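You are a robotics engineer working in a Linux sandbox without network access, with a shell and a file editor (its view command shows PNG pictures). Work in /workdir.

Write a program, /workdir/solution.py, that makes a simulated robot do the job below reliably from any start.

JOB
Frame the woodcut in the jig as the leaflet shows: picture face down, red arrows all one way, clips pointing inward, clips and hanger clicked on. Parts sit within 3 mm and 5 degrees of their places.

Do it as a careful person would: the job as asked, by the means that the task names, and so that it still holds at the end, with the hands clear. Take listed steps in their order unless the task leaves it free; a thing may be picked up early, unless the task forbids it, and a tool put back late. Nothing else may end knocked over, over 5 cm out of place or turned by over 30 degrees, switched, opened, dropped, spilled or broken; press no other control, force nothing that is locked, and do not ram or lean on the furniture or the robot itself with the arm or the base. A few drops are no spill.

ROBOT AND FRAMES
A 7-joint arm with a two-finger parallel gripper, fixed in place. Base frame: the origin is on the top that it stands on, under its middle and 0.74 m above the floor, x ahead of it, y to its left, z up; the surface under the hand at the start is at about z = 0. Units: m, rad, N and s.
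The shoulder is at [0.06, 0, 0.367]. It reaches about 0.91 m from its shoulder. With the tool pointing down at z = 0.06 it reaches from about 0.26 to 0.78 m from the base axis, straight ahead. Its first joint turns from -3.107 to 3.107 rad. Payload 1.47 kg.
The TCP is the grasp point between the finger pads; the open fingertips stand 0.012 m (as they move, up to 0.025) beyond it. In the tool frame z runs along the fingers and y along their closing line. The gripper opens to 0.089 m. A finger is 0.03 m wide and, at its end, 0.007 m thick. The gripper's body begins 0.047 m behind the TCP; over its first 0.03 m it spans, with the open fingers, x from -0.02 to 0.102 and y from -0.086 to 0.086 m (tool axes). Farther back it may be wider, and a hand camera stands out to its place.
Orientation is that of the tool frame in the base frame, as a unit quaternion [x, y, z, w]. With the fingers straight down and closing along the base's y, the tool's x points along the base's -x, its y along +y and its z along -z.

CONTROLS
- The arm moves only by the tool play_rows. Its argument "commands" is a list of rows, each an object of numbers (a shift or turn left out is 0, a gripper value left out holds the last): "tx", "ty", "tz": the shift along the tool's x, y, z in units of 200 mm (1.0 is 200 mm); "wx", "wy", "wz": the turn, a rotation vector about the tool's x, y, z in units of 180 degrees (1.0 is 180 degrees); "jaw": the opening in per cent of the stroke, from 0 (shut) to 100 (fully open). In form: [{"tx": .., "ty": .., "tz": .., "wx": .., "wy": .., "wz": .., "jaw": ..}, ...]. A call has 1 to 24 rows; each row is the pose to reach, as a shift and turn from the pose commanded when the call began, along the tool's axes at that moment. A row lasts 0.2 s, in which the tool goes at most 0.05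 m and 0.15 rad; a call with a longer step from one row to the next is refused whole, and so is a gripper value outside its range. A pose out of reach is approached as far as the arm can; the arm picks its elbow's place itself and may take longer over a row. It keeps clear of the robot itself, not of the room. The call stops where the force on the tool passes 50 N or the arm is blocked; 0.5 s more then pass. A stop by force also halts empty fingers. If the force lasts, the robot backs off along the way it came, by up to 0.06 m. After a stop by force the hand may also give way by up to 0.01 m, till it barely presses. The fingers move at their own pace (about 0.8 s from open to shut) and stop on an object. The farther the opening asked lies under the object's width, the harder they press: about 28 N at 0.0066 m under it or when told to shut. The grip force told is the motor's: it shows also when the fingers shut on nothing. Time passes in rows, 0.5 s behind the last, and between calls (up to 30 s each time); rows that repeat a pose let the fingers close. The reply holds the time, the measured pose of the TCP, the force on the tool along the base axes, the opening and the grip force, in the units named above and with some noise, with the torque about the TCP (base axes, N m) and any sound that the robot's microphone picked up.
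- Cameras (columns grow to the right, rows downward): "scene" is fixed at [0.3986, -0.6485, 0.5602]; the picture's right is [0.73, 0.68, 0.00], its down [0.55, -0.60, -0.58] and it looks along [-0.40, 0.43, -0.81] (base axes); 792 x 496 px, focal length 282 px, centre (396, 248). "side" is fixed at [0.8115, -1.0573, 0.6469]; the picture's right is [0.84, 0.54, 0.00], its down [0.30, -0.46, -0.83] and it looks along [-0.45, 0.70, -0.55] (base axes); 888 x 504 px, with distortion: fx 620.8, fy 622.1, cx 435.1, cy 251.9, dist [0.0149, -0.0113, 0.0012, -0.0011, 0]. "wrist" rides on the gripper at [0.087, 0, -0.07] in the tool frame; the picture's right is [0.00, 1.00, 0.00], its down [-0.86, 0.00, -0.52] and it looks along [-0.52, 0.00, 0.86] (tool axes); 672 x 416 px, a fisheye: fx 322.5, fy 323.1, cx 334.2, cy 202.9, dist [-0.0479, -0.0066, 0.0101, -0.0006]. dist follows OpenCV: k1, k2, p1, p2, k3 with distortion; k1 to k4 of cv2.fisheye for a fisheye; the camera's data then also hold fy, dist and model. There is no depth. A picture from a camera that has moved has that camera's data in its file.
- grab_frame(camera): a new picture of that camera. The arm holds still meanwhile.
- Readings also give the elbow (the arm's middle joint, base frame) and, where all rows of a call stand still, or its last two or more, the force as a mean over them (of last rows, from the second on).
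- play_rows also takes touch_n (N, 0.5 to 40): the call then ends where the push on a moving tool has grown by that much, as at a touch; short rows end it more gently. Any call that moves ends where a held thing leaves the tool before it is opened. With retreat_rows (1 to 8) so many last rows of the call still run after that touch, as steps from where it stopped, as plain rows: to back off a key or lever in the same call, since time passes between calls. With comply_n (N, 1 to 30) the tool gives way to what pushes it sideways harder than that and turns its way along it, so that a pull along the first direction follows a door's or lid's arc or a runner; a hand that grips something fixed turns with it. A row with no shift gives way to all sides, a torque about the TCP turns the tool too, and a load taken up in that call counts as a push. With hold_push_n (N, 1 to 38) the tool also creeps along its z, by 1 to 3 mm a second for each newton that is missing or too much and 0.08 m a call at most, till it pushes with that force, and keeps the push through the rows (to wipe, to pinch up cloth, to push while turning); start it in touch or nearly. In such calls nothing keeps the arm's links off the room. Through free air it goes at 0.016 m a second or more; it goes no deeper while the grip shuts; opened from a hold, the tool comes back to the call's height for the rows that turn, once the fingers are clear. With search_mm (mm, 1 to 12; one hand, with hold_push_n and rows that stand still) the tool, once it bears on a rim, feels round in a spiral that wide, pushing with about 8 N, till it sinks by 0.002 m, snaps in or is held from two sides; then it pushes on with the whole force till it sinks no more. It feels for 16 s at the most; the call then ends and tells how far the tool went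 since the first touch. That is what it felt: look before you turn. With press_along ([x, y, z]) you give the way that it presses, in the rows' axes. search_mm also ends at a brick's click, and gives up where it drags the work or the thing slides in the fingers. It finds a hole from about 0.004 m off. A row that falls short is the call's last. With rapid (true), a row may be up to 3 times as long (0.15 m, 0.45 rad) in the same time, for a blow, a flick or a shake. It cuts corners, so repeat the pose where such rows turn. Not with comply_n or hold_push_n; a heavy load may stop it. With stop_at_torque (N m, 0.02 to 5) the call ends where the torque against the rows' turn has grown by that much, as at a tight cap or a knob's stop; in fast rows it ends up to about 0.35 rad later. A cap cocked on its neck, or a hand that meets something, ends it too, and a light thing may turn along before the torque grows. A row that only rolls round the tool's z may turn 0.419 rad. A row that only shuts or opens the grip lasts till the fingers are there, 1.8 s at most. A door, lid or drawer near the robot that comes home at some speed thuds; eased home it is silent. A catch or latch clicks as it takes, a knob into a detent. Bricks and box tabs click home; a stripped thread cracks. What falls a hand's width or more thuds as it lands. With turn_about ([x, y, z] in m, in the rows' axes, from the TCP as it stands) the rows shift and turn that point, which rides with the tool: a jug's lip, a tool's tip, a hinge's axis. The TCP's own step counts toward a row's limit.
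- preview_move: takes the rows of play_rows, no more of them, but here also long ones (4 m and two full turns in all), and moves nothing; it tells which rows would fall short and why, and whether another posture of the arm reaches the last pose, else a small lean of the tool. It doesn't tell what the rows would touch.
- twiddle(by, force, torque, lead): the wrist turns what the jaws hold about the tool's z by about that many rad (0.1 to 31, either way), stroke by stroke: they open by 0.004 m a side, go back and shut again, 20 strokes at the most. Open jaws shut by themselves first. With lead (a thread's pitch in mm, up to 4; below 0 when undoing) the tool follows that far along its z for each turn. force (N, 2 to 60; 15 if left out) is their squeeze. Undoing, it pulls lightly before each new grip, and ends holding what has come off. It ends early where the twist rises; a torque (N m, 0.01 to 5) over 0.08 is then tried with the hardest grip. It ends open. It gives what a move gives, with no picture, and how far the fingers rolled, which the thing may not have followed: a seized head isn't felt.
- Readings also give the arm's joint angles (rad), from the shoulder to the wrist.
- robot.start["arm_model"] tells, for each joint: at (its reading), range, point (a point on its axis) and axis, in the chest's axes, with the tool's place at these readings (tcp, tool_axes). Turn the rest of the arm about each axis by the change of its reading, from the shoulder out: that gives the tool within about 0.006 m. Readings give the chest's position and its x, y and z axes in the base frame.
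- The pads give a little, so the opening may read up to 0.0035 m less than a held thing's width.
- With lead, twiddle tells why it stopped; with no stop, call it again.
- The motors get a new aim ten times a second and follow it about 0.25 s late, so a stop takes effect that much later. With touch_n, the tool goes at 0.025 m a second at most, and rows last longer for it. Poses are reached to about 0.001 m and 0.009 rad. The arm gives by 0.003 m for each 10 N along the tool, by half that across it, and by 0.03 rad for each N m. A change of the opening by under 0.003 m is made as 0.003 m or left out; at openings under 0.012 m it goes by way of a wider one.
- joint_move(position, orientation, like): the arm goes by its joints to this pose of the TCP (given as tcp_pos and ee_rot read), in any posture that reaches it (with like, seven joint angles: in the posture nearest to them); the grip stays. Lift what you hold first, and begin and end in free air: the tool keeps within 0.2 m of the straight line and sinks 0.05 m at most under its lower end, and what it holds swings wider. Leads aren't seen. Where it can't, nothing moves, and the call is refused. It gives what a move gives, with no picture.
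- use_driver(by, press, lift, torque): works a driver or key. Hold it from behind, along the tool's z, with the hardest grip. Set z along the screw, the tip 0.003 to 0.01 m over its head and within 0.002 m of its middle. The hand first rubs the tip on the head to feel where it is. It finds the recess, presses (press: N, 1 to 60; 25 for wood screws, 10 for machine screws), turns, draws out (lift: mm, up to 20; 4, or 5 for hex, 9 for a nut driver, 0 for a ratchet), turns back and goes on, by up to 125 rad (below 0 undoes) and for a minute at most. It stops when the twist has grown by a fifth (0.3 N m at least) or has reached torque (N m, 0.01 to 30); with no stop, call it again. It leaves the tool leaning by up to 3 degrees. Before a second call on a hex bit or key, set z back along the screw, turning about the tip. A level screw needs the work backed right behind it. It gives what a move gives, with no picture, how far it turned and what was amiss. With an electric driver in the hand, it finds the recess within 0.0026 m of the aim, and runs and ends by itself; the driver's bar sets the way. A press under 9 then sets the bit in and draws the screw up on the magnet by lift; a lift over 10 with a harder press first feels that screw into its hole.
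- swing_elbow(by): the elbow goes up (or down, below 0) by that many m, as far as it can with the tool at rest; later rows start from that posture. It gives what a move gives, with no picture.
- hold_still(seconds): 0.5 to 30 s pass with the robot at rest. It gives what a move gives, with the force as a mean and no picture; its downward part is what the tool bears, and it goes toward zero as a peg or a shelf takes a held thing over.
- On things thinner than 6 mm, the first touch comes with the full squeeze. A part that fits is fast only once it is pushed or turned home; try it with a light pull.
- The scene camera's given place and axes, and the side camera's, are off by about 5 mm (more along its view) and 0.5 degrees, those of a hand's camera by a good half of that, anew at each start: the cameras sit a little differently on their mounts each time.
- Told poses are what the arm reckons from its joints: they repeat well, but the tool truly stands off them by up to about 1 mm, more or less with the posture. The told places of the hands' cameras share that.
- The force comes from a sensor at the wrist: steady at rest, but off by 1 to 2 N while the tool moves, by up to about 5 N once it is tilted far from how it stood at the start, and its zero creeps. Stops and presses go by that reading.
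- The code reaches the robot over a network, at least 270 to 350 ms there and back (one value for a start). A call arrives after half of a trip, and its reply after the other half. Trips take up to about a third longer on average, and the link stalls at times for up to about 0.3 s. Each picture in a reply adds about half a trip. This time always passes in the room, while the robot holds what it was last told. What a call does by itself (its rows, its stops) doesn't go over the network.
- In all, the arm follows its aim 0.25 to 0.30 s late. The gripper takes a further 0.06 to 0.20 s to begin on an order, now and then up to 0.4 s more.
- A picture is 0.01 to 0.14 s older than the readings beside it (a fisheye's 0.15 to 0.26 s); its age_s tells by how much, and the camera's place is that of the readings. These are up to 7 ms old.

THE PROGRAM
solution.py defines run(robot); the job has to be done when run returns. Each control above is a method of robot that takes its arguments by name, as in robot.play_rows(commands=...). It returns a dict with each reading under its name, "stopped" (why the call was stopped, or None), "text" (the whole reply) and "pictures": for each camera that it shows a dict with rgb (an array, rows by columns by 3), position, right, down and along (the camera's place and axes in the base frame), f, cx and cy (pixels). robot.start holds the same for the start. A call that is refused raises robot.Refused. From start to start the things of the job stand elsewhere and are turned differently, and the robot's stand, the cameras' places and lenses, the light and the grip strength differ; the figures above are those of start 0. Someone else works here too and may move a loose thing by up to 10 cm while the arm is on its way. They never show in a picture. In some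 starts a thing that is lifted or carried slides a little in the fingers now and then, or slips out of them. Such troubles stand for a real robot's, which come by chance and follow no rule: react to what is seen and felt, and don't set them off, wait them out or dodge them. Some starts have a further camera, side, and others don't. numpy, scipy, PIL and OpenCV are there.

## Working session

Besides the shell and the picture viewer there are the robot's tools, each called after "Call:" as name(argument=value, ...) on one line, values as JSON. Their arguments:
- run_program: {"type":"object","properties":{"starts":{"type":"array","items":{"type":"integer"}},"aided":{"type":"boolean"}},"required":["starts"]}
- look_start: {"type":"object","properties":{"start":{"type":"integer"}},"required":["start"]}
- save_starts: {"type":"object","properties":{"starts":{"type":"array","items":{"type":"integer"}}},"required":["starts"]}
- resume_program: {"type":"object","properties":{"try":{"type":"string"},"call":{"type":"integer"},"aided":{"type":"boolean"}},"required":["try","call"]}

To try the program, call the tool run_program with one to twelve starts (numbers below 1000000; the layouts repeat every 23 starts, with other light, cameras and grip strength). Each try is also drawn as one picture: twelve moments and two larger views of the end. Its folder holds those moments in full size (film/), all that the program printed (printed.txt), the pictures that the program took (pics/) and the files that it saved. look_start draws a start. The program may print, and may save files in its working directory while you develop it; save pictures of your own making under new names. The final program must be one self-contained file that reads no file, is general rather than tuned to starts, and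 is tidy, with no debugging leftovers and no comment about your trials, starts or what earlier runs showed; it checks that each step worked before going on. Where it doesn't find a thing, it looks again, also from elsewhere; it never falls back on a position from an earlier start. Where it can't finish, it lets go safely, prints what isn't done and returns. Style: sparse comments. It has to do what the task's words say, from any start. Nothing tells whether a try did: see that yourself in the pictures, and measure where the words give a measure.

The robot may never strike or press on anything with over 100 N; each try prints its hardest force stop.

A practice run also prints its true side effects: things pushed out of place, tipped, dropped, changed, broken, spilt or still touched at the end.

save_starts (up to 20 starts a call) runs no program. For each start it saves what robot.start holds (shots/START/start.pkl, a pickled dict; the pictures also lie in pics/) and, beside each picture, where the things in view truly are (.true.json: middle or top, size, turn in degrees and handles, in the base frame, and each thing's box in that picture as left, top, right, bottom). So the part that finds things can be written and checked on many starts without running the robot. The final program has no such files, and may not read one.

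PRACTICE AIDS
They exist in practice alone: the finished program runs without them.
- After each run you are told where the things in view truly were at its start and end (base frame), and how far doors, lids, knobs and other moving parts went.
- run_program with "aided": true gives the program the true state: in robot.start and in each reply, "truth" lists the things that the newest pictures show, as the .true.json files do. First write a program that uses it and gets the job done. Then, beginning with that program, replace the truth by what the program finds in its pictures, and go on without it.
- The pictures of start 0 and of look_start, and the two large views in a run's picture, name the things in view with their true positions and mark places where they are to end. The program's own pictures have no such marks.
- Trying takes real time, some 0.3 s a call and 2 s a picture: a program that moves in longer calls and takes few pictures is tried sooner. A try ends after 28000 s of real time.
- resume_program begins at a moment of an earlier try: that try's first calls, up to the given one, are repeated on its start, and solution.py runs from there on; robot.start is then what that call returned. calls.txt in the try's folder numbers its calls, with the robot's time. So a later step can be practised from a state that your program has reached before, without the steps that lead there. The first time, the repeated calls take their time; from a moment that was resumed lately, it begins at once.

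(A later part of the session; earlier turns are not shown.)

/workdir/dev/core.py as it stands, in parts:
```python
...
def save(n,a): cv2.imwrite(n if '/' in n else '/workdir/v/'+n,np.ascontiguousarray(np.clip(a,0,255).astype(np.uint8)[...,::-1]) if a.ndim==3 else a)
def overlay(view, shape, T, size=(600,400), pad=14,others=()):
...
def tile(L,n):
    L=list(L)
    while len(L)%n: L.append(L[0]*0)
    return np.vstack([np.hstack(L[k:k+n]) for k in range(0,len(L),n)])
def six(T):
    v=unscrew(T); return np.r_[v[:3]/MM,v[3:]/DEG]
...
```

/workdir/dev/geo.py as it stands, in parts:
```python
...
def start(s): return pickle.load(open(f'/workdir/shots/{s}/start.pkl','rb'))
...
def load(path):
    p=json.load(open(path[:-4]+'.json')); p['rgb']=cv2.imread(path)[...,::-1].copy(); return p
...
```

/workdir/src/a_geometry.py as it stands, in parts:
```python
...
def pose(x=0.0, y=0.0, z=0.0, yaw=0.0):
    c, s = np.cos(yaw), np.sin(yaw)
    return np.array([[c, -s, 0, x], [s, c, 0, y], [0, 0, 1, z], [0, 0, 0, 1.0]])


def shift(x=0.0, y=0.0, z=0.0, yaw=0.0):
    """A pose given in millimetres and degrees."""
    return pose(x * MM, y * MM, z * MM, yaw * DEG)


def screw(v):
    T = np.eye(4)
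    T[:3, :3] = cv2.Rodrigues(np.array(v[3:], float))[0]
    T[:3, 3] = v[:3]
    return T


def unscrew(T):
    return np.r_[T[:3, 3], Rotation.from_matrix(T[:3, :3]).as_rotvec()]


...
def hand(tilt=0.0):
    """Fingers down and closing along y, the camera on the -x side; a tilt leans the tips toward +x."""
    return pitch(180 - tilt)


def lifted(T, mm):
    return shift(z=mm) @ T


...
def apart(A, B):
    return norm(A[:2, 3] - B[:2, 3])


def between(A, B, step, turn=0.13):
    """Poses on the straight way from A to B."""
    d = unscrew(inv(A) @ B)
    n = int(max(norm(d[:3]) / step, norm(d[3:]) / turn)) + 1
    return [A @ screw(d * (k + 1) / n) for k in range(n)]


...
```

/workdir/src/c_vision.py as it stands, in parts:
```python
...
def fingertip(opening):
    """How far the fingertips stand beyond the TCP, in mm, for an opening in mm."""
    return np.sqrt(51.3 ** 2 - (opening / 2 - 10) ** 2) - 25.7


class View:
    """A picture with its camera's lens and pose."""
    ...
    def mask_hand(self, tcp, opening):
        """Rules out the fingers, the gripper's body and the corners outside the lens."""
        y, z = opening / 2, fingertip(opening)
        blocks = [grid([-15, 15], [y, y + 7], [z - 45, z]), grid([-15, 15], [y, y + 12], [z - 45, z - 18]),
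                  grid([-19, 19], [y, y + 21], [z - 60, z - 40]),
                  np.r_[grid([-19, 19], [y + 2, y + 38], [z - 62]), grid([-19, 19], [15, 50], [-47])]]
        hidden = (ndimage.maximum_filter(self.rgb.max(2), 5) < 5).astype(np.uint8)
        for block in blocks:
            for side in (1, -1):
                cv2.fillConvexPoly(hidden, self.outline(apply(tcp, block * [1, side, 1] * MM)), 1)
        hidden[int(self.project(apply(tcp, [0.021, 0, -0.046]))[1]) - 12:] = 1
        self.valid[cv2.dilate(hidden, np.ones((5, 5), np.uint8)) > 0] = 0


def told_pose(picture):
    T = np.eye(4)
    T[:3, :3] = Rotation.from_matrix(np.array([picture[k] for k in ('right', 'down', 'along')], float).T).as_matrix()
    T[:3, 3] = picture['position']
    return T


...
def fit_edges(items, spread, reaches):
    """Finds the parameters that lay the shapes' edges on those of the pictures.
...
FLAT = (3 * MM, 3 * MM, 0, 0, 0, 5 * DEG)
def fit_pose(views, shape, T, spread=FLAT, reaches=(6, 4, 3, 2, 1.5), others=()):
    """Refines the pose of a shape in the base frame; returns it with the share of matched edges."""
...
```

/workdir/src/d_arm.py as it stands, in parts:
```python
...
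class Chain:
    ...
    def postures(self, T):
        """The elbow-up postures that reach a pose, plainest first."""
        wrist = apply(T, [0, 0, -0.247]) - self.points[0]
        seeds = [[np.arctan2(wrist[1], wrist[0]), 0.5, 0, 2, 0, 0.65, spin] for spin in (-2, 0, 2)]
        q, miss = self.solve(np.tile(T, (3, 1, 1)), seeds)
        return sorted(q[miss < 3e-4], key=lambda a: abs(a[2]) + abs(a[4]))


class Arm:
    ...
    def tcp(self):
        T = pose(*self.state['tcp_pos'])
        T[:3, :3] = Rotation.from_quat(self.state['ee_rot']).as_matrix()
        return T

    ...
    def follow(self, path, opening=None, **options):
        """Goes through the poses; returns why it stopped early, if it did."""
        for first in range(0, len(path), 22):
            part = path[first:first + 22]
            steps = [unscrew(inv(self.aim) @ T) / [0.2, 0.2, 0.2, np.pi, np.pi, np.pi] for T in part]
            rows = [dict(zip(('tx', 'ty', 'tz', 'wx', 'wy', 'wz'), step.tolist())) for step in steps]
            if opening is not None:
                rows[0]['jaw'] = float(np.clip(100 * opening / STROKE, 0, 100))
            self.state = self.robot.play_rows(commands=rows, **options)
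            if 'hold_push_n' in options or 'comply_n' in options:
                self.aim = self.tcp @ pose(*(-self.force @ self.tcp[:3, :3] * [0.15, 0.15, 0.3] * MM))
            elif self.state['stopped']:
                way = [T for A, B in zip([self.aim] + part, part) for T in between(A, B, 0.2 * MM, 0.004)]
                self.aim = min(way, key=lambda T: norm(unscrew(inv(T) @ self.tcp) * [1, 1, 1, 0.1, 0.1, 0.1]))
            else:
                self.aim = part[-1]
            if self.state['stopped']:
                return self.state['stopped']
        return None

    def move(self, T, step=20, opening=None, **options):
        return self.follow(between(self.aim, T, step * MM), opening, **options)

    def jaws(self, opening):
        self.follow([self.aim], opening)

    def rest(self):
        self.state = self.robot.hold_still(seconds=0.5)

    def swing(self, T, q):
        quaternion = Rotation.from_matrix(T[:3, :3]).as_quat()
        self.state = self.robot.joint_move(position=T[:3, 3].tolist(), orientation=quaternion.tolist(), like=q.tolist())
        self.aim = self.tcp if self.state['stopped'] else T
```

View /workdir/v/a.png

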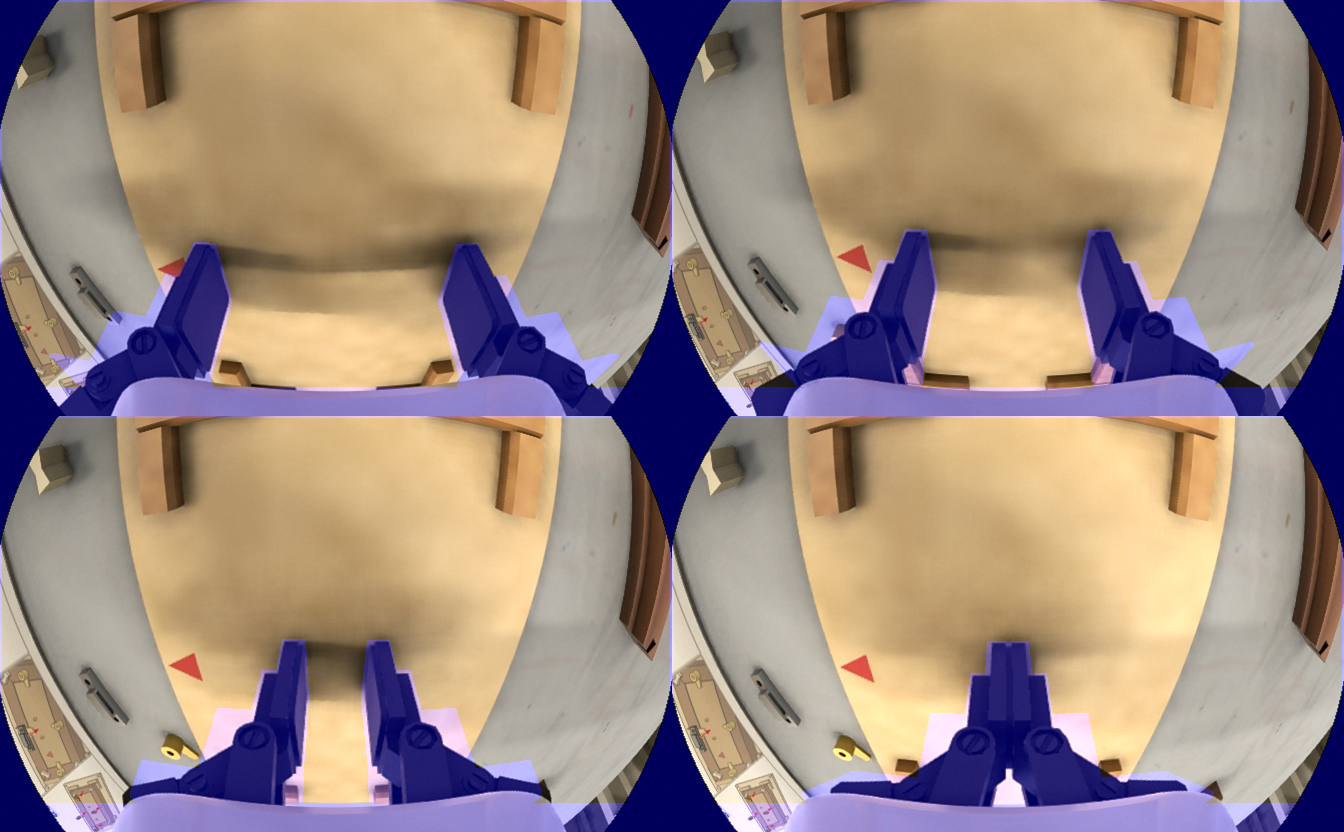

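```bash
cd /workdir; sed -i 's/\[1\]) - 12:\] = 1/[1]) - 24:] = 1/; s/\[y + 2, y + 38\]/[y + 2, y + 42]/' src/c_vision.py
cat > dev/xp.py <<'E'
import sys; sys.path.insert(0,'/workdir/dev')
from core import *
NAMES={'long frame rail':'long rail','short frame rail':'short rail','dovetail key':'key','acrylic pane':'pane','window mount':'mount','woodcut card':'card','backing board':'backing','frame clip':'clip'}
def true_things(L):
    out=[]
    for t in L:
        k=NAMES.get(t['name'])
        if not k: continue
        T=pose(*t['centre'][:2],t['foot_top_z'][0],t['yaw']*DEG)
        if 'rail' in k: T=T@shift(0,-3)
        if k=='clip': T=T@shift(yaw=90)@shift(-6.3)
        out.append((k,T))
    return out
class Counter:
    def __init__(s,r,n=0): s.r=r; s.n=n; s.start=r.start; s.Refused=r.Refused
    def __getattr__(s,name):
        def f(**k):
            s.n+=1; return getattr(s.r,name)(**k)
        return f
class X:
    def __init__(s,robot,resume=None):
        if resume:
            s.__dict__.update(pickle.load(open(f'/workdir/dev/ck_{resume}.pkl','rb'))); s.robot=s.arm.robot=Counter(robot,s.n)
        else:
            s.robot=Counter(robot); s.arm=Arm(s.robot); s.M=inv(s.arm.tcp)@told_pose(robot.start['pictures']['wrist'])
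            s.things=true_things(robot.start['truth']); s.placed=[]
        s.shots=[]
    def ck(s,name):
        s.n=s.robot.n; s.arm.robot=None; pickle.dump({k:v for k,v in s.__dict__.items() if k not in('robot','shots')},open(f'/workdir/dev/ck_{name}.pkl','wb')); s.arm.robot=s.robot; print('CK',name,s.n)
    def say(s,tag):
        a=s.arm; r=a.state; e=six(inv(a.aim)@a.tcp)
        print(tag,'t',r['t'],'inJ',six(inv(s.J)@a.tcp)[:3] if hasattr(s,'J') else '','err',e,'F',r['contact_force'],'o',round(a.opening,1),r['grip_force'],(r['stopped'] or '')[:70],{k:v for k,v in r.items() if k not in ('stopped','text','t','tcp_pos','ee_rot','contact_force','ft_torque','opening','grip_force','joint angles','elbow',"joints allow a turn about the tool's z of",'chest position','chest axes','truth','pictures','arm_model','mean force')} or '')
    def look(s):
        g=s.robot.grab_frame(camera='wrist'); v=View(g['pictures']['wrist'],s.arm.tcp@s.M); v.mask_hand(s.arm.tcp,s.arm.opening); v.tcp=s.arm.tcp; s.truth=g.get('truth'); return v
    def side(s): s.robot.grab_frame(camera='side')
    def fly(s,T,z=0.12):
        a=s.arm
        if a.aim[2,3]<z-0.002: a.move(lifted(a.aim,(z-a.aim[2,3])/MM))
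        U=lifted(T,max(0,z-T[2,3])/MM); Q=a.chain.postures(U)
        a.swing(U,min(Q,key=lambda q:abs(q[2])+abs(q[4])+0.05*abs(q[6]-a.state['joint angles'][6])))
        if T[2,3]<z: a.move(T)
    def settle(s,T,n=3,tol=0.3):
        a=s.arm; aim=T; E=[]
        for i in range(n):
            a.follow(between(a.aim,shift(3,3,5)@aim,0.01)+between(shift(3,3,5)@aim,aim,0.003))
            e=inv(T)@a.tcp; E.append(six(e)[[0,1,2,5]])
            if norm(e[:2,3])<tol*MM: break
            aim=aim@inv(e)
        print('  settle',*E)
    def calibrate(s,J):
        V=[]
        for x,y,z,yaw,t in [(0,0,130,0,0),(0,0,130,90,0),(0,0,130,180,-10),(40,0,90,180,0),(-40,0,90,180,0),(0,30,90,90,0)]:
            s.fly(J@shift(x,y,z,yaw)@hand(t),0.09); V.append(s.look())
        x,m,d=fit_edges([(v,JIG,(lambda x,v=v:inv(v.T@screw(x[:6]))@J@screw(x[6:])),()) for v in V],[.003]*3+[.006]*3+[.005,.005,.002,0.0,0.0,.02],(14,10,7,5,3,2,1.5))
        print('cal',x*1000,m,d*1000); s.M=s.M@screw(x[:6]); s.J=J@screw(x[6:]); print(six(s.M),six(s.J))
    def locate(s,kind,T,spread=FLAT,others=()):
        v=s.look(); U,m=fit_pose([v],SHAPES[kind],T,spread,others=others); s.shots.append(overlay(v,SHAPES[kind],U,(400,300),others=others))
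        print(' loc',kind,six(inv(T)@U),round(m,2)); return U
    def done(s):
        if s.shots: save('./fits.png',tile(s.shots,4))
    def tr(s,kind):
        for k,T in true_things(s.truth or []):
            if k==kind and apart(T,s.J)<0.15: print('  truth',k,six(inv(s.J)@T))
def grip(opening,tilt=0): return hand(tilt)@shift(15*np.sign(tilt),0,-fingertip(opening))
E
cat > solution.py <<'E'
import sys; sys.path.insert(0,'/workdir/dev')
from xp import *
INHAND=(2*MM,1*MM,2*MM,1*DEG,3*DEG,1*DEG)
def rail(s,kind,T,slot,turn):
    a=s.arm; G=shift(0,0,12,turn)@grip(22)
    a.jaws(48); s.fly(lifted(T@G,70),0.1); T=s.locate(kind,T)
    a.move(T@G,4,touch_n=5); s.say('down'); a.jaws(0); s.say('shut')
    H=inv(a.tcp)@T
    a.move(lifted(a.aim,50)); s.say('up')
    T=s.locate(kind,a.tcp@inv(G),INHAND); H=inv(a.tcp)@T
    P=s.J@slot@inv(H)
    s.fly(lifted(P,40),0.11); s.settle(lifted(P,14)); s.locate(kind,a.tcp@H,INHAND)
    a.move(lifted(a.aim,-18),2,touch_n=6); s.say('placed'); s.locate(kind,s.J@slot)
    a.jaws(30); a.move(lifted(a.aim,60)); s.placed.append((SHAPES[kind],s.locate(kind,s.J@slot,(2*MM,2*MM,1*MM,0,0,2*DEG),[(JIG,s.J)]+s.placed))); s.tr(kind)
def run(robot):
    s=X(robot); a=s.arm
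    try:
        s.calibrate(pose(.298,-.380,.009,np.pi/2))
        a.jaws(0); s.fly(s.J@shift(0,0,10,180)@grip(0),0.09); a.move(lifted(a.aim,-15),2,touch_n=3); a.rest(); s.say('touch jig')
        L=sorted([T for k,T in s.things if k=='long rail'],key=lambda T:norm(T[:2,3])); S=[T for k,T in s.things if k=='short rail']
        a.move(lifted(a.aim,60))
        rail(s,'long rail',L[0],shift(0,-41),180); s.ck('r1')
        T=L[1]; az=np.arctan2(T[1,3],T[0,3]-.06)
        G=lambda T:pose(*T[:3,3],az+np.pi)@shift(0,0,22.5)@grip(4,-45)
        a.jaws(20); s.fly(lifted(G(T),50),0.13); T=s.locate('long rail',T); a.move(lifted(G(T),8)); a.move(G(T),2,touch_n=3); s.say('pin'); a.jaws(0); s.say('shut'); s.look(); s.side()
        a.move(lifted(a.aim,8),4); s.say('lift'); s.look()
        D=shift(-120*np.cos(az),-120*np.sin(az)); a.move(D@a.aim,10); a.move(lifted(a.aim,-10),2,touch_n=3); s.say('set'); a.jaws(20); a.move(lifted(a.aim,50))
        rail(s,'long rail',D@T,shift(0,41,0,180),180); s.ck('r2')
        rail(s,'short rail',S[0],shift(86,0,0,90),180)
        rail(s,'short rail',S[1],shift(-86,0,0,-90),180); s.ck('r4')
    finally: s.done()
E
```

```text
(no output)
```

Call:
run_program(starts=[0], aided=true)

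```text
start 0: the program ran to its end; ended at 180 s after 108 calls; force stops 0; side effects: none; picture: runs/005_start0/film.png
truly, at the start (base frame, m): long frame rail middle [0.459, -0.29, 0.015], turned 107.0 degrees; long frame rail middle [0.468, -0.629, 0.015], turned -115.0 degrees; short frame rail middle [0.561, -0.071, 0.015], turned -64.0 degrees; short frame rail middle [0.395, 0.033, 0.015], turned 93.0 degrees; dovetail key middle [0.297, -0.044, 0.009], turned -119.0 degrees; dovetail key middle [0.179, -0.282, 0.009], turned 110.0 degrees; dovetail key middle [0.61, -0.269, 0.009], turned 162.0 degrees; dovetail key middle [0.369, -0.121, 0.009], turned 93.0 degrees; acrylic pane middle [0.345, -0.649, 0.014], turned 87.0 degrees; window mount middle [0.255, -0.645, 0.013], turned 87.0 degrees; woodcut card middle [0.165, -0.641, 0.013], turned 87.0 degrees; backing board middle [0.231, -0.147, 0.017], turned 98.0 degrees; frame clip middle [0.392, -0.057, 0.006], turned -169.0 degrees; frame clip middle [0.565, -0.196, 0.006], turned -88.0 degrees; frame clip middle [0.201, -0.456, 0.006], turned -141.0 degrees; frame clip middle [0.367, -0.202, 0.006], turned 107.0 degrees
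truly, at the end (base frame, m): long frame rail middle [0.338, -0.381, 0.024], turned 91.0 degrees; long frame rail middle [0.464, -0.636, 0.015], turned -115.0 degrees; short frame rail middle [0.3, -0.297, 0.024], turned -179.0 degrees; short frame rail middle [0.302, -0.466, 0.037], turned -1.0 degrees; dovetail key middle [0.297, -0.044, 0.009], turned -119.0 degrees; dovetail key middle [0.179, -0.282, 0.009], turned 110.0 degrees; dovetail key middle [0.61, -0.269, 0.009], turned 162.0 degrees; dovetail key middle [0.369, -0.121, 0.009], turned 93.0 degrees; acrylic pane middle [0.345, -0.649, 0.014], turned 87.0 degrees; window mount middle [0.255, -0.645, 0.013], turned 87.0 degrees; woodcut card middle [0.165, -0.641, 0.013], turned 87.0 degrees; backing board middle [0.231, -0.147, 0.017], turned 98.0 degrees; frame clip middle [0.392, -0.057, 0.006], turned -169.0 degrees; frame clip middle [0.565, -0.196, 0.006], turned -88.0 degrees; frame clip middle [0.201, -0.456, 0.006], turned -141.0 degrees; frame clip middle [0.367, -0.202, 0.006], turned 107.0 degrees
4  0.44  0.1  -0.04 -0.    0.03] F [0.3, 0.0, 0.0] o 0.0 22.6  
 loc long rail [-0.   -0.54  0.    0.    0.   -0.28] 0.07
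 loc long rail [ 1.12 -1.2   0.47  0.    0.   -0.1 ] 0.1
  truth long rail [  0.32 -40.77   0.28   0.     0.     0.08]
CK r2 72
 loc short rail [-0.56  0.46  0.    0.    0.    0.46] 0.84
down t 126.8 inJ [ 308.62 -257.85   28.68] err [ 0.36  0.15  0.19 -0.26  0.02  0.22] F [0.2, -0.1, 0.1] o 48.1 0.1  
shut t 128.9 inJ [ 308.62 -257.85   28.58] err [ 0.36  0.15  0.29 -0.26  0.02  0.22] F [0.2, 0.3, 0.2] o 22.0 27.6  
up t 130.4 inJ [ 309.42 -257.55   78.88] err [-0.49  0.06 -0.01 -0.26  0.02  0.22] F [0.2, 0.1, -0.5] o 22.0 27.6  
 loc short rail [-0.4  -0.13 -0.39  0.11 -0.03 -0.13] 0.84
  settle [ 0.03 -0.12 -0.8  -0.17]
 loc short rail [ 0.58 -0.11 -2.82 -0.25 -0.41  0.1 ] 0.67
placed t 141.2 inJ [85.47  0.54 40.98] err [ 0.13 -0.32 -0.   -0.    0.03 -0.17] F [0.1, 0.0, 0.0] o 22.0 28.4 stopped in row 8: the force on the tool changed by as much as was aske {'stopped in row 8': "the force on the tool changed by as much as was asked; the commanded pose now lies on the row's line, as far along as the tool got"}
 loc short rail [0.4  0.28 0.   0.   0.   0.24] 0.67
 loc short rail [0.41 0.47 0.15 0.   0.   0.22] 0.68
  truth short rail [85.27  0.34  0.28  0.    0.   90.08]
 loc short rail [ 0.18 -0.26  0.    0.    0.    0.52] 0.73
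down t 157.4 inJ [413.8  -97.81  28.68] err [0.03 0.35 0.19 0.16 0.   0.11] F [0.1, 0.2, 0.1] o 48.1 0.0  
shut t 159.1 inJ [413.8  -97.61  28.68] err [0.04 0.15 0.19 0.16 0.   0.11] F [0.1, 0.1, 0.0] o 22.0 28.5  
up t 160.6 inJ [413.8  -97.31  78.78] err [ 0.06 -0.15  0.09  0.24  0.09  0.11] F [-0.1, 0.2, -0.5] o 22.0 28.6  
 loc short rail [-0.31 -0.27 -0.47 -0.41 -0.15 -0.07] 0.78
  settle [ 1.97  0.19 -5.43 -0.35] [ 1.17  0.81 -3.33 -0.35] [ 1.27  0.71 -3.13 -0.  ]
 loc short rail [ 1.67  0.2   1.22  0.71 -6.24  0.19] 0.79
placed t 175.3 inJ [-86.63  -1.99  55.18] err [  4.6    1.57 -12.13   0.39   1.59  -0.82] F [-0.3, 0.5, 1.6] o 22.0 27.6 stopped in row 3: the force on the tool changed by as much as was aske {'stopped in row 3': "the force on the tool changed by as much as was asked; the commanded pose now lies on the row's line, as far along as the tool got"}
 loc short rail [-0.11  1.63  0.    0.    0.   -2.75] 0.14
 loc short rail [ 3.19  0.63  0.42  0.    0.   -0.73] 0.21
  truth short rail [86.27  0.4   0.28  0.    0.   91.08]
  truth short rail [-88.73  -1.84   0.28  -0.    -0.   -90.92]
CK r4 108
```

```bash
cd /workdir; cut -c1-220 runs/005_start0/printed.txt | head -36; ls runs/005_start0/pics | grep png | tr '\n' ' '
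```

```text
cal [-1.93  4.6  -1.81 -6.7   4.06 -1.36 -0.27 -2.23 -0.28  0.    0.   -1.35] 0.8824107180290296 [0.1  0.16 0.22 0.27 0.42 0.47 0.02 0.02 0.25 0.   0.   0.5 ]
[ 84.65  -0.93 -74.   -24.77 -24.51  87.45] [ 300.23 -380.27    8.72    0.      0.     89.92]
touch jig t 28.6 inJ [ 0.17 -0.37 24.98] err [ 0.17  0.37  0.07 -0.   -0.16  0.25] F [0.1, -0.1, 0.3] o 0.0 20.2  
 loc long rail [-0.27  0.1   0.    0.    0.   -0.07] 0.88
down t 41.3 inJ [  91.29 -161.15   28.78] err [ 0.3  -0.27  0.09 -0.    0.   -0.16] F [0.3, -0.3, -0.1] o 48.4 0.1  
shut t 43.0 inJ [  91.09 -161.25   28.88] err [ 0.08 -0.23 -0.01  0.09 -0.07 -0.16] F [0.1, -0.4, 0.4] o 22.0 28.5  
up t 44.5 inJ [  91.19 -160.95   78.68] err [ 0.27 -0.49  0.19 -0.    0.   -0.16] F [-0.1, -0.2, -0.5] o 22.0 27.8  
 loc long rail [-0.31 -0.31 -0.38 -0.59 -0.04 -0.13] 0.83
  settle [ 0.08 -0.1  -0.01 -0.11]
 loc long rail [ 0.13 -0.05  0.34 -0.12 -0.26 -0.05] 0.7
placed t 55.1 inJ [ -0.38 -41.37  37.78] err [-0.72  0.29 -0.02  0.06  0.04 -0.11] F [-0.2, 0.4, 0.6] o 22.0 28.1 stopped in row 10: the force on the tool changed by as much as was ask {'stopped in row 10': "the force on
 loc long rail [-0.59 -0.23  0.    0.    0.    0.01] 0.71
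 loc long rail [-0.35  0.23  0.15  0.    0.    0.12] 0.86
  truth long rail [  0.32 -40.77   0.28   0.     0.     0.08]
CK r1 36
 loc long rail [ 0.85  0.91  0.    0.    0.   -0.05] 0.8
pin t 71.2 inJ [-227.92 -154.18   41.38] err [12.37 -1.33 -5.66  0.55  1.29  0.39] F [-1.1, -0.9, 2.3] o 20.0 0.0 stopped in row 2: the force on the tool changed by as much as was aske {'stopped in row 2': "the force on 
shut t 72.7 inJ [-226.32 -156.38   41.28] err [12.19 -4.04 -5.7   0.73  1.52  0.24] F [0.4, 0.2, 2.8] o 0.0 22.5  
lift t 75.3 inJ [-226.52 -154.88   47.48] err [10.46 -2.67 -4.88  0.59  1.31  0.29] F [0.2, -0.2, -0.1] o 0.0 22.8 stopped in row 3: the held thing left the tool; the commanded pose is  {'stopped in row 3': 'the held thi
set t 81.2 inJ [-126.21  -89.04   34.38] err [ 8.28 -1.93 -2.68  0.64  1.41  0.31] F [-0.3, -0.3, -0.2] o 0.0 22.1  
 loc long rail [ 3.93  0.11  0.    0.    0.   -3.76] 0.02
down t 94.8 inJ [-151.1   -99.18   29.18] err [-0.2  -0.01 -0.31 -0.06  0.1   0.02] F [0.2, 0.0, 0.0] o 48.1 0.0  
shut t 96.5 inJ [-151.    -99.08   29.28] err [-0.24  0.12 -0.41 -0.06  0.1   0.02] F [0.1, 0.1, 0.0] o 0.0 22.7  
up t 98.0 inJ [-150.3   -99.18   78.58] err [-0.9   0.37  0.29 -0.06  0.1   0.02] F [0.3, -0.1, -0.3] o 0.0 22.7  
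 loc long rail [-0.32 -0.01  0.01 -0.04  0.68 -0.01] 0.04
  settle [ 0.32  0.21 -0.2   0.09] [-0.29 -0.49  0.09  0.09] [ 0.12  0.61 -0.3  -0.15]
 loc long rail [-0.14  0.69 -0.34 -0.25  0.13  0.17] 0.07
placed t 112.2 inJ [ 0.01 41.73 33.38] err [ 0.14  0.44  0.1  -0.04 -0.    0.03] F [0.3, 0.0, 0.0] o 0.0 22.6  
 loc long rail [-0.   -0.54  0.    0.    0.   -0.28] 0.07
 loc long rail [ 1.12 -1.2   0.47  0.    0.   -0.1 ] 0.1
  truth long rail [  0.32 -40.77   0.28   0.     0.     0.08]
CK r2 72
 loc short rail [-0.56  0.46  0.    0.    0.    0.46] 0.84
down t 126.8 inJ [ 308.62 -257.85   28.68] err [ 0.36  0.15  0.19 -0.26  0.02  0.22] F [0.2, -0.1, 0.1] o 48.1 0.1  
shut t 128.9 inJ [ 308.62 -257.85   28.58] err [ 0.36  0.15  0.29 -0.26  0.02  0.22] F [0.2, 0.3, 0.2] o 22.0 27.6  
up t 130.4 inJ [ 309.42 -257.55   78.88] err [-0.49  0.06 -0.01 -0.26  0.02  0.22] F [0.2, 0.1, -0.5] o 22.0 27.6  
000_scene.png 000_side.png 000_wrist.png 002_wrist.png 005_wrist.png 007_wrist.png 010_wrist.png 012_wrist.png 015_wrist.png 028_wrist.png 033_wrist.png 039_wrist.png 042_wrist.png 046_wrist.png 053_wrist.png 057_wrist.png 059_side.png 061_wrist.png 071_wrist.png 076_wrist.png 085_wrist.png 088_wrist.png 091_wrist.png 095_wrist.png 100_wrist.png 106_wrist.png 108_wrist.png 112_wrist.png 116_wrist.png 121_wrist.png 129_wrist.png 131_wrist.png 135_wrist.png 
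```

View /workdir/runs/005_start0/fits.png

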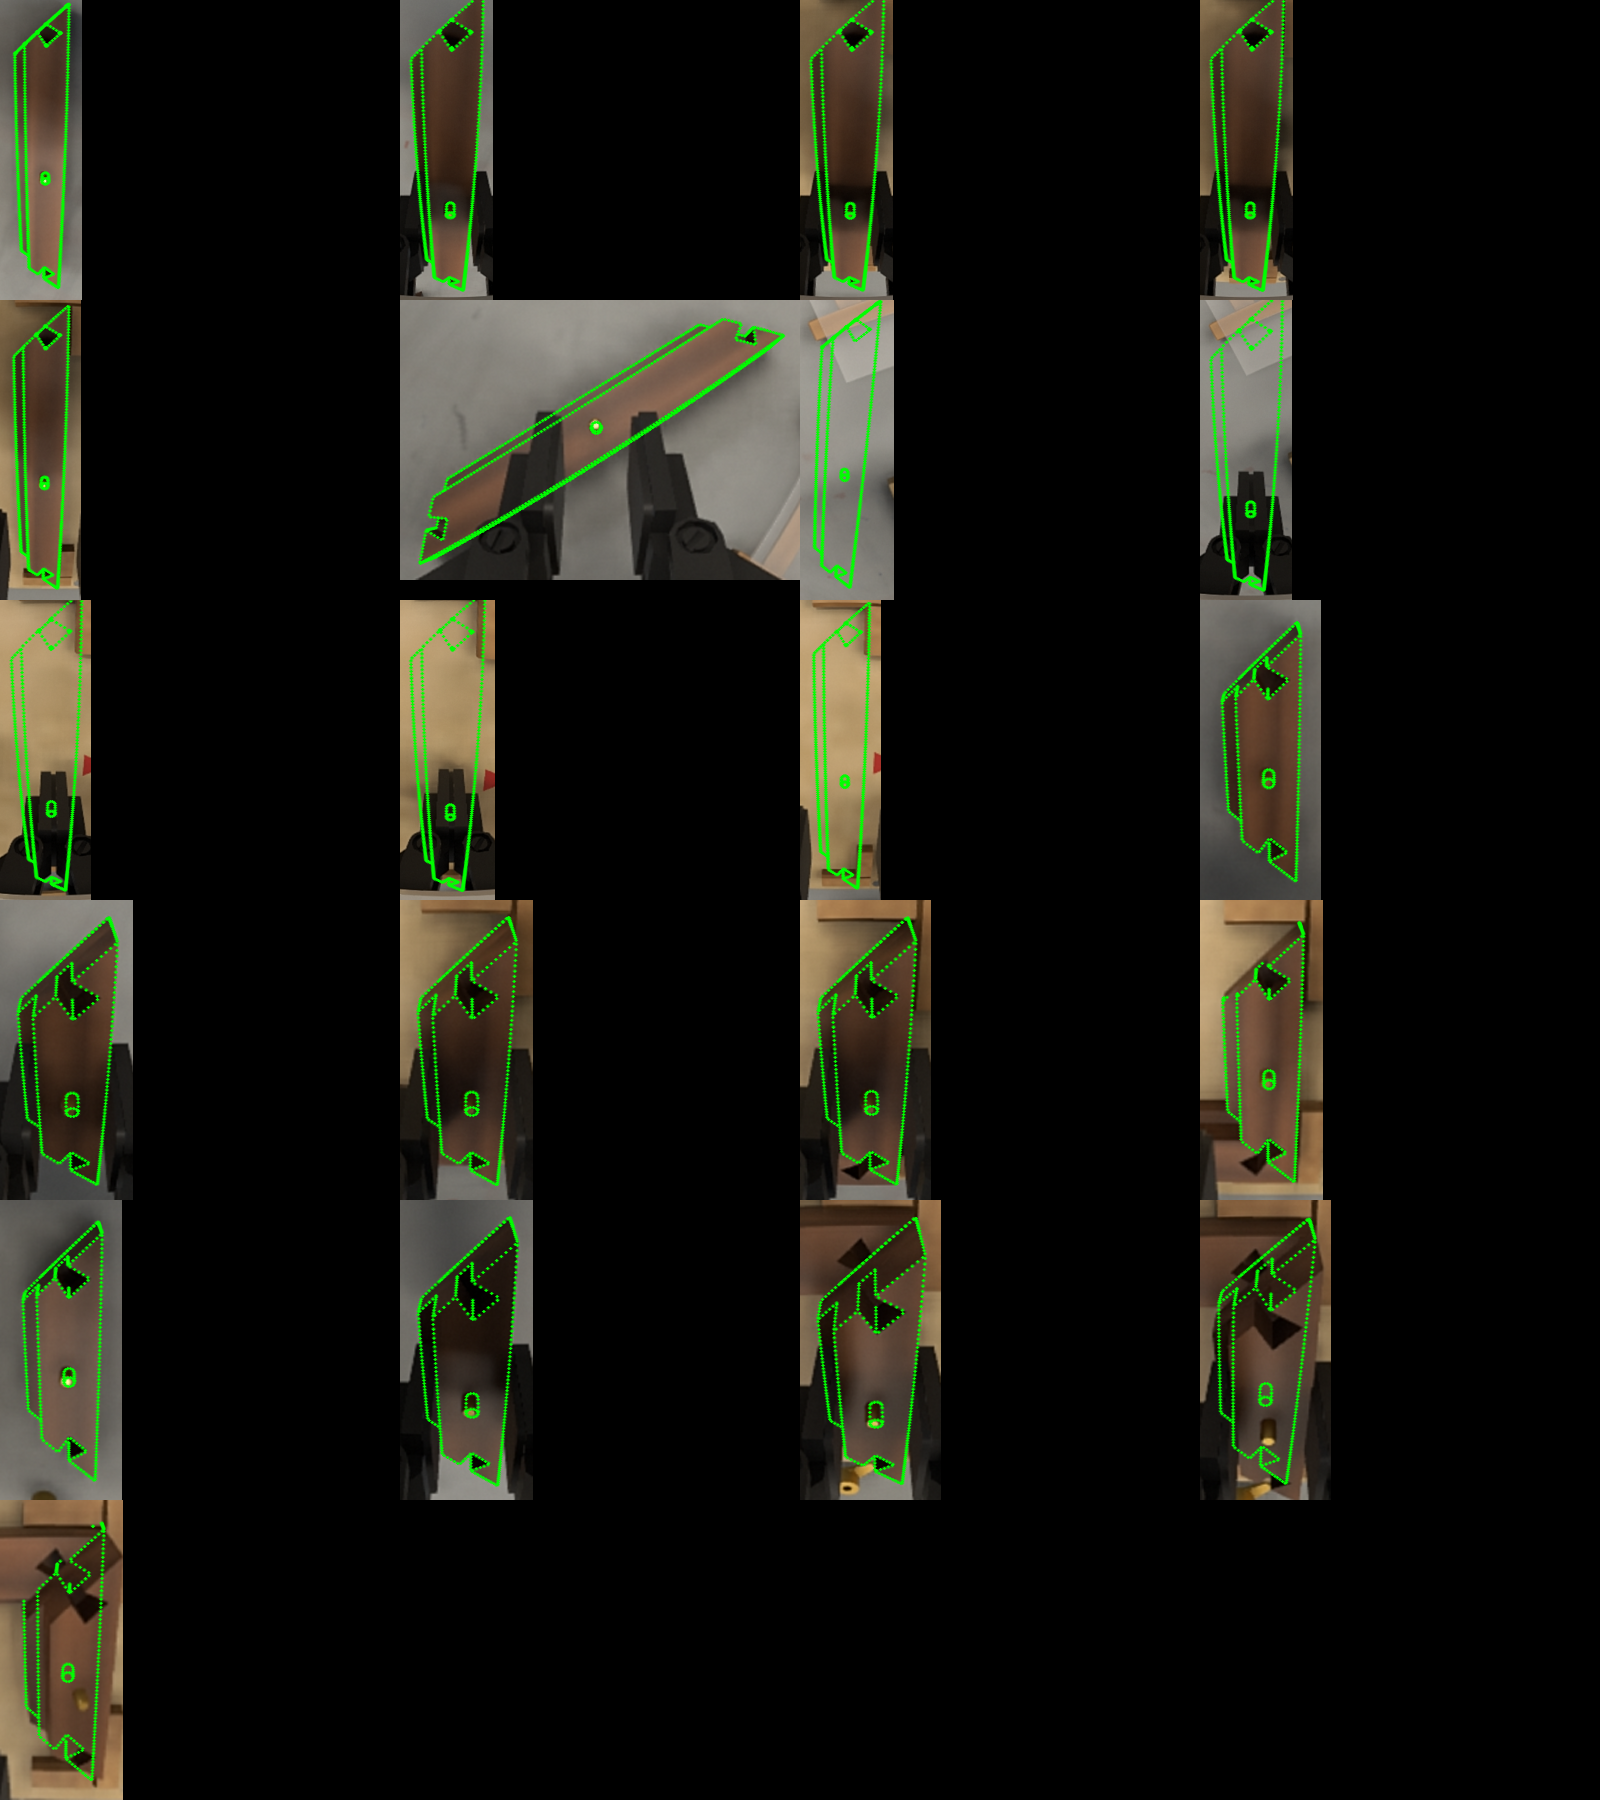

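```bash
cd /workdir; head -12 runs/005_start0/calls.txt | cut -c1-150; tail -3 runs/005_start0/calls.txt | cut -c1-150; grep -o 'held thing left[^}]*' runs/005_start0/printed.txt
python3 - <<'E'
import re
p='/workdir/src/d_arm.py'; s=open(p).read()
s=s.replace("""                way = [T for A, B in zip([self.aim] + part, part) for T in between(A, B, 0.2 * MM, 0.004)]
""","""                ends = [self.aim @ inv(part[0]) @ self.aim] * 0 + [lead_in(self.aim, part[0]), self.aim] + part
                way = [T for A, B in zip(ends, ends[1:]) for T in between(A, B, 0.1 * MM, 0.002)]
""").replace("[self.aim @ inv(part[0]) @ self.aim] * 0 + ","").replace("lead_in(self.aim, part[0])","self.aim @ screw(-5 * unscrew(inv(self.aim) @ part[0]))")
open(p,'w').write(s)
p='/workdir/dev/xp.py'; s=open(p).read()
s=s.replace("shift(15*np.sign(tilt)","shift(-15*np.sign(tilt)").replace("(r['stopped'] or '')[:70]","(r['stopped'] or '')[11:150].replace('the force on the tool changed by as much as was asked; the commanded pose now lies on the row\\'s line, as far along as the tool got','TOUCH')").replace("if k not in ('stopped','text','t','tcp_pos'","if not k.startswith('stopped') and k not in ('stopped','text','t','tcp_pos'")
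s=s.replace("s.shots.append(overlay(v,SHAPES[kind],U,(400,300),others=others))","s.shots.append(overlay(v,SHAPES[kind],U,(260,260),others=others))").replace("tile(s.shots,4)","tile(s.shots[-18:],6)")
open(p,'w').write(s)
E
cat > solution.py <<'E'
import sys; sys.path.insert(0,'/workdir/dev')
from xp import *
INHAND=(2*MM,1*MM,2*MM,1*DEG,3*DEG,1*DEG)
def rail(s,kind,T,slot,turn):
    a=s.arm; G=shift(0,0,12,turn)@grip(22)
    a.jaws(48); s.fly(lifted(T@G,70),0.1); T=s.locate(kind,T)
    a.move(T@G,4,touch_n=5); a.jaws(0)
    a.move(lifted(a.aim,50))
    T=s.locate(kind,a.tcp@inv(G),INHAND); H=inv(a.tcp)@T
    P=lambda y,z:s.J@slot@shift(0,y,z)@inv(H)
    y=-3 if kind=='short rail' else 0
    s.fly(P(y,40),0.11); a.move(P(y,26)); a.move(P(y,11),4,touch_n=6); s.say('low'); a.move(P(-.4,11)); 
    a.move(P(-.4,-3),2,touch_n=6); s.say('placed')
    a.jaws(30); a.move(lifted(a.aim,60)); s.placed.append((SHAPES[kind],s.locate(kind,s.J@slot,(2*MM,2*MM,1*MM,0,0,2*DEG),[(JIG,s.J)]+s.placed)))
def key(s,T,slot):
    a=s.arm; G=shift(0,0,11)@grip(10); kind='key'
    a.jaws(30); s.fly(lifted(T@G,40),0.1); T=s.locate(kind,T)
    a.move(T@G,4,touch_n=5); a.jaws(0); s.say('shut')
    a.move(lifted(a.aim,50))
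    T=s.locate(kind,a.tcp@inv(G),INHAND); H=inv(a.tcp)@T
    P=lambda z:s.J@slot@shift(0,0,z)@inv(H)
    s.fly(P(40),0.11); a.move(P(25)); s.say('hover'); s.look(); a.move(P(10),2,touch_n=3); s.say('touch'); s.locate(kind,a.tcp@H,INHAND)
    a.follow([a.aim]*3,hold_push_n=10,search_mm=3); s.say('search'); print(a.state['text'][:300]); s.locate(kind,a.tcp@H,INHAND)
    a.jaws(18); a.move(lifted(a.aim,25)); s.say('free'); a.jaws(0); s.look()
    a.move(s.J@slot@shift(0,0,18)@grip(0),2,touch_n=20); s.say('push'); print(a.state['text'][:200]); a.move(lifted(a.aim,50)); s.look(); s.tr('key')
def run(robot):
    s=X(robot); a=s.arm
    try:
        s.calibrate(pose(.300,-.380,.009,np.pi/2))
        L=sorted([T for k,T in s.things if k=='long rail'],key=lambda T:norm(T[:2,3])); S=[T for k,T in s.things if k=='short rail']
        rail(s,'long rail',L[0],shift(0,-41),180); s.ck('r1')
        T=L[1]; az=np.arctan2(T[1,3],T[0,3]-.06)
        G=lambda T:pose(*T[:3,3],az+np.pi)@shift(-1,0,22.5)@grip(4,-45)
        a.jaws(20); s.fly(lifted(G(T),50),0.13); T=s.locate('long rail',T); a.move(lifted(G(T),8)); a.move(G(T),2,touch_n=3); s.say('pin'); a.jaws(0); s.say('shut'); s.look(); s.side()
        a.move(lifted(a.aim,8),4); s.say('lift'); s.look()
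        D=shift(-120*np.cos(az),-120*np.sin(az)); a.move(D@a.aim,10); a.move(lifted(a.aim,-10),2,touch_n=3); s.say('set'); a.jaws(20); a.move(lifted(a.aim,50))
        rail(s,'long rail',D@T,shift(0,41,0,180),180); s.ck('r2')
        rail(s,'short rail',S[0],shift(86,0,0,90),180)
        rail(s,'short rail',S[1],shift(-86,0,0,-90),180); s.tr('long rail'); s.tr('short rail'); s.ck('r4')
        K=[T for k,T in s.things if k=='key']
        for T,(i,j) in zip(K[2:],[(1,1),(-1,1)]):
            key(s,T,shift(i*(97-POCKET),j*(52-POCKET),0,-45*i*j+180))
    finally: s.done()
E
```

```text
1 3.5 s joint_move
2 3.8 s grab_frame
3 6.9 s joint_move
4 7.3 s grab_frame
5 10.4 s joint_move
6 10.8 s grab_frame
7 12.5 s joint_move
8 12.9 s grab_frame
9 14.5 s joint_move
10 14.9 s grab_frame
11 17.9 s joint_move
12 18.3 s grab_frame
106 177.8 s play_rows
107 179.3 s play_rows
108 179.6 s grab_frame
held thing left the tool; the commanded pose is  {'stopped in row 3': 'the held thing left the tool; the commanded pose is now the measured one'
```

Call:
run_program(starts=[0], aided=true)

```text
start 0: the program ran to its end; ended at 267 s after 144 calls; force stops 0; side effects: none; picture: runs/006_start0/film.png
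truly, at the start (base frame, m): long frame rail middle [0.459, -0.29, 0.015], turned 107.0 degrees; long frame rail middle [0.468, -0.629, 0.015], turned -115.0 degrees; short frame rail middle [0.561, -0.071, 0.015], turned -64.0 degrees; short frame rail middle [0.395, 0.033, 0.015], turned 93.0 degrees; dovetail key middle [0.297, -0.044, 0.009], turned -119.0 degrees; dovetail key middle [0.179, -0.282, 0.009], turned 110.0 degrees; dovetail key middle [0.61, -0.269, 0.009], turned 162.0 degrees; dovetail key middle [0.369, -0.121, 0.009], turned 93.0 degrees; acrylic pane middle [0.345, -0.649, 0.014], turned 87.0 degrees; window mount middle [0.255, -0.645, 0.013], turned 87.0 degrees; woodcut card middle [0.165, -0.641, 0.013], turned 87.0 degrees; backing board middle [0.231, -0.147, 0.017], turned 98.0 degrees; frame clip middle [0.392, -0.057, 0.006], turned -169.0 degrees; frame clip middle [0.565, -0.196, 0.006], turned -88.0 degrees; frame clip middle [0.201, -0.456, 0.006], turned -141.0 degrees; frame clip middle [0.367, -0.202, 0.006], turned 107.0 degrees
truly, at the end (base frame, m): long frame rail middle [0.339, -0.38, 0.024], turned 90.0 degrees; long frame rail middle [0.262, -0.381, 0.024], turned -90.0 degrees; short frame rail middle [0.301, -0.297, 0.024], turned 180.0 degrees; short frame rail middle [0.301, -0.463, 0.024], turned 0.0 degrees; dovetail key middle [0.297, -0.044, 0.009], turned -119.0 degrees; dovetail key middle [0.179, -0.282, 0.009], turned 110.0 degrees; dovetail key middle [0.262, -0.297, 0.028], turned -135.0 degrees; dovetail key middle [0.262, -0.464, 0.028], turned -45.0 degrees; acrylic pane middle [0.317, -0.636, 0.014], turned 94.0 degrees; window mount middle [0.233, -0.641, 0.013], turned 93.0 degrees; woodcut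 card middle [0.141, -0.648, 0.013], turned 95.0 degrees; backing board middle [0.231, -0.147, 0.017], turned 98.0 degrees; frame clip middle [0.392, -0.057, 0.006], turned -169.0 degrees; frame clip middle [0.565, -0.196, 0.006], turned -88.0 degrees; frame clip middle [0.201, -0.456, 0.006], turned -141.0 degrees; frame clip middle [0.367, -0.202, 0.006], turned 107.0 degrees
 the first touch': [0.0019, -0.0007, 0.0001]}
t: 200.4
tcp_pos: [0.2622, -0.2988, 0.0564]
ee_rot: [0.924, 0.381, 0.008, -0.009]
contact_force: [-0.6, 3.9, 7.5]
mean force: [-0.1, 1.71, 7.77]
ft_torque: [-0.03, 0.04, 0.08]
opening: 0.0095
grip_force: 27.8
joint angles: [-0.976, 0.339, 0.003, 2.609, 0.091, 0.208, -1.843]
elbow: [0.143, -0.1221, 0
 loc key [-0.11  0.33  0.03 -0.16  0.37  0.07] 0.45
free t 204.2 inJ [81.69 36.97 69.68] err [ 0.47 -0.05 -0.23 -0.    0.    0.  ] F [0.2, -0.2, 0.0] o 18.4 0.1  
push t 210.2 inJ [82.2  38.06 50.68] err [-0.41  0.56 -0.02 -0.52 -0.14 -0.27] F [-0.2, 0.1, 1.5] o 0.0 22.1 row 14: TOUCH 
t: 210.2
tcp_pos: [0.2615, -0.2985, 0.0604]
ee_rot: [0.922, 0.388, 0.003, 0.002]
contact_force: [-0.2, 0.1, 1.5]
ft_torque: [0.02, 0.04, 0.0]
opening: 0.0
grip_force: 22.1
joint angles: [-0.949, 0.321
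  truth key [ 83.7   37.54   9.28   0.     0.   134.39]
 loc key [-0.01  0.24  0.    0.    0.    0.12] 0.62
shut t 224.8 inJ [258.64 -71.23  25.98] err [-0.11 -0.14  0.66 -0.01  0.32  0.12] F [0.2, 0.0, 0.0] o 9.5 28.0  
 loc key [ 0.47  0.    0.82 -0.12 -0.43  0.13] 0.57
hover t 233.6 inJ [-84.3   38.44  60.38] err [-0.82 -0.38  0.15  0.08  0.08 -0.  ] F [-0.2, -0.3, 0.1] o 9.5 27.9  
touch t 236.9 inJ [-83.4   38.73  46.68] err [ 0.03  0.05  0.04  0.08  0.08 -0.  ] F [0.0, -0.1, 0.2] o 9.5 27.5 row 8: TOUCH 
 loc key [ 0.    0.    0.03 -0.03 -0.08  0.02] 0.33
search t 255.0 inJ [-82.2   39.02  46.68] err [ 0.56 -0.38 -2.83 -0.    0.    0.  ] F [-4.5, 0.9, 9.4] o 9.5 27.9  {'the tool went since the first touch': [-0.0001, 0.0014, -0.0001]}
t: 255.0
tcp_pos: [0.2623, -0.4629, 0.0564]
ee_rot: [0.387, 0.922, 0.002, 0.003]
contact_force: [-4.5, 0.9, 9.4]
mean force: [-1.77, 1.46, 7.68]
ft_torque: [-0.01, 0.27, 0.06]
opening: 0.0095
grip_force: 27.9
joint angles: [-1.056, 0.611, -0.098, 2.082, 0.143, 0.454, 2.672]
elbow: [0.159, -0.1859, 0
 loc key [-0.02  0.    0.03  0.04 -0.03 -0.06] 0.29
free t 258.6 inJ [-79.63  36.39  66.68] err [ 0.62  3.27  2.19 -0.51 -0.03 -0.98] F [-0.1, -0.2, 0.0] o 18.4 0.0  
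push t 264.4 inJ [-81.93  35.91  50.98] err [-0.93  2.7  -0.07 -0.19 -0.05 -1.43] F [-0.3, 0.7, 1.5] o 0.0 23.0 row 14: TOUCH 
t: 264.4
tcp_pos: [0.2654, -0.4626, 0.0607]
ee_rot: [0.369, 0.929, 0.002, 0.002]
contact_force: [-0.3, 0.7, 1.5]
ft_torque: [0.03, 0.03, 0.01]
opening: 0.0
grip_force: 23.0
joint angles: [-1.042, 0.6,
  truth key [ 83.7   37.54   9.28   0.     0.   134.39]
  truth key [ -83.29   39.33    9.28   -0.     -0.   -135.61]
```

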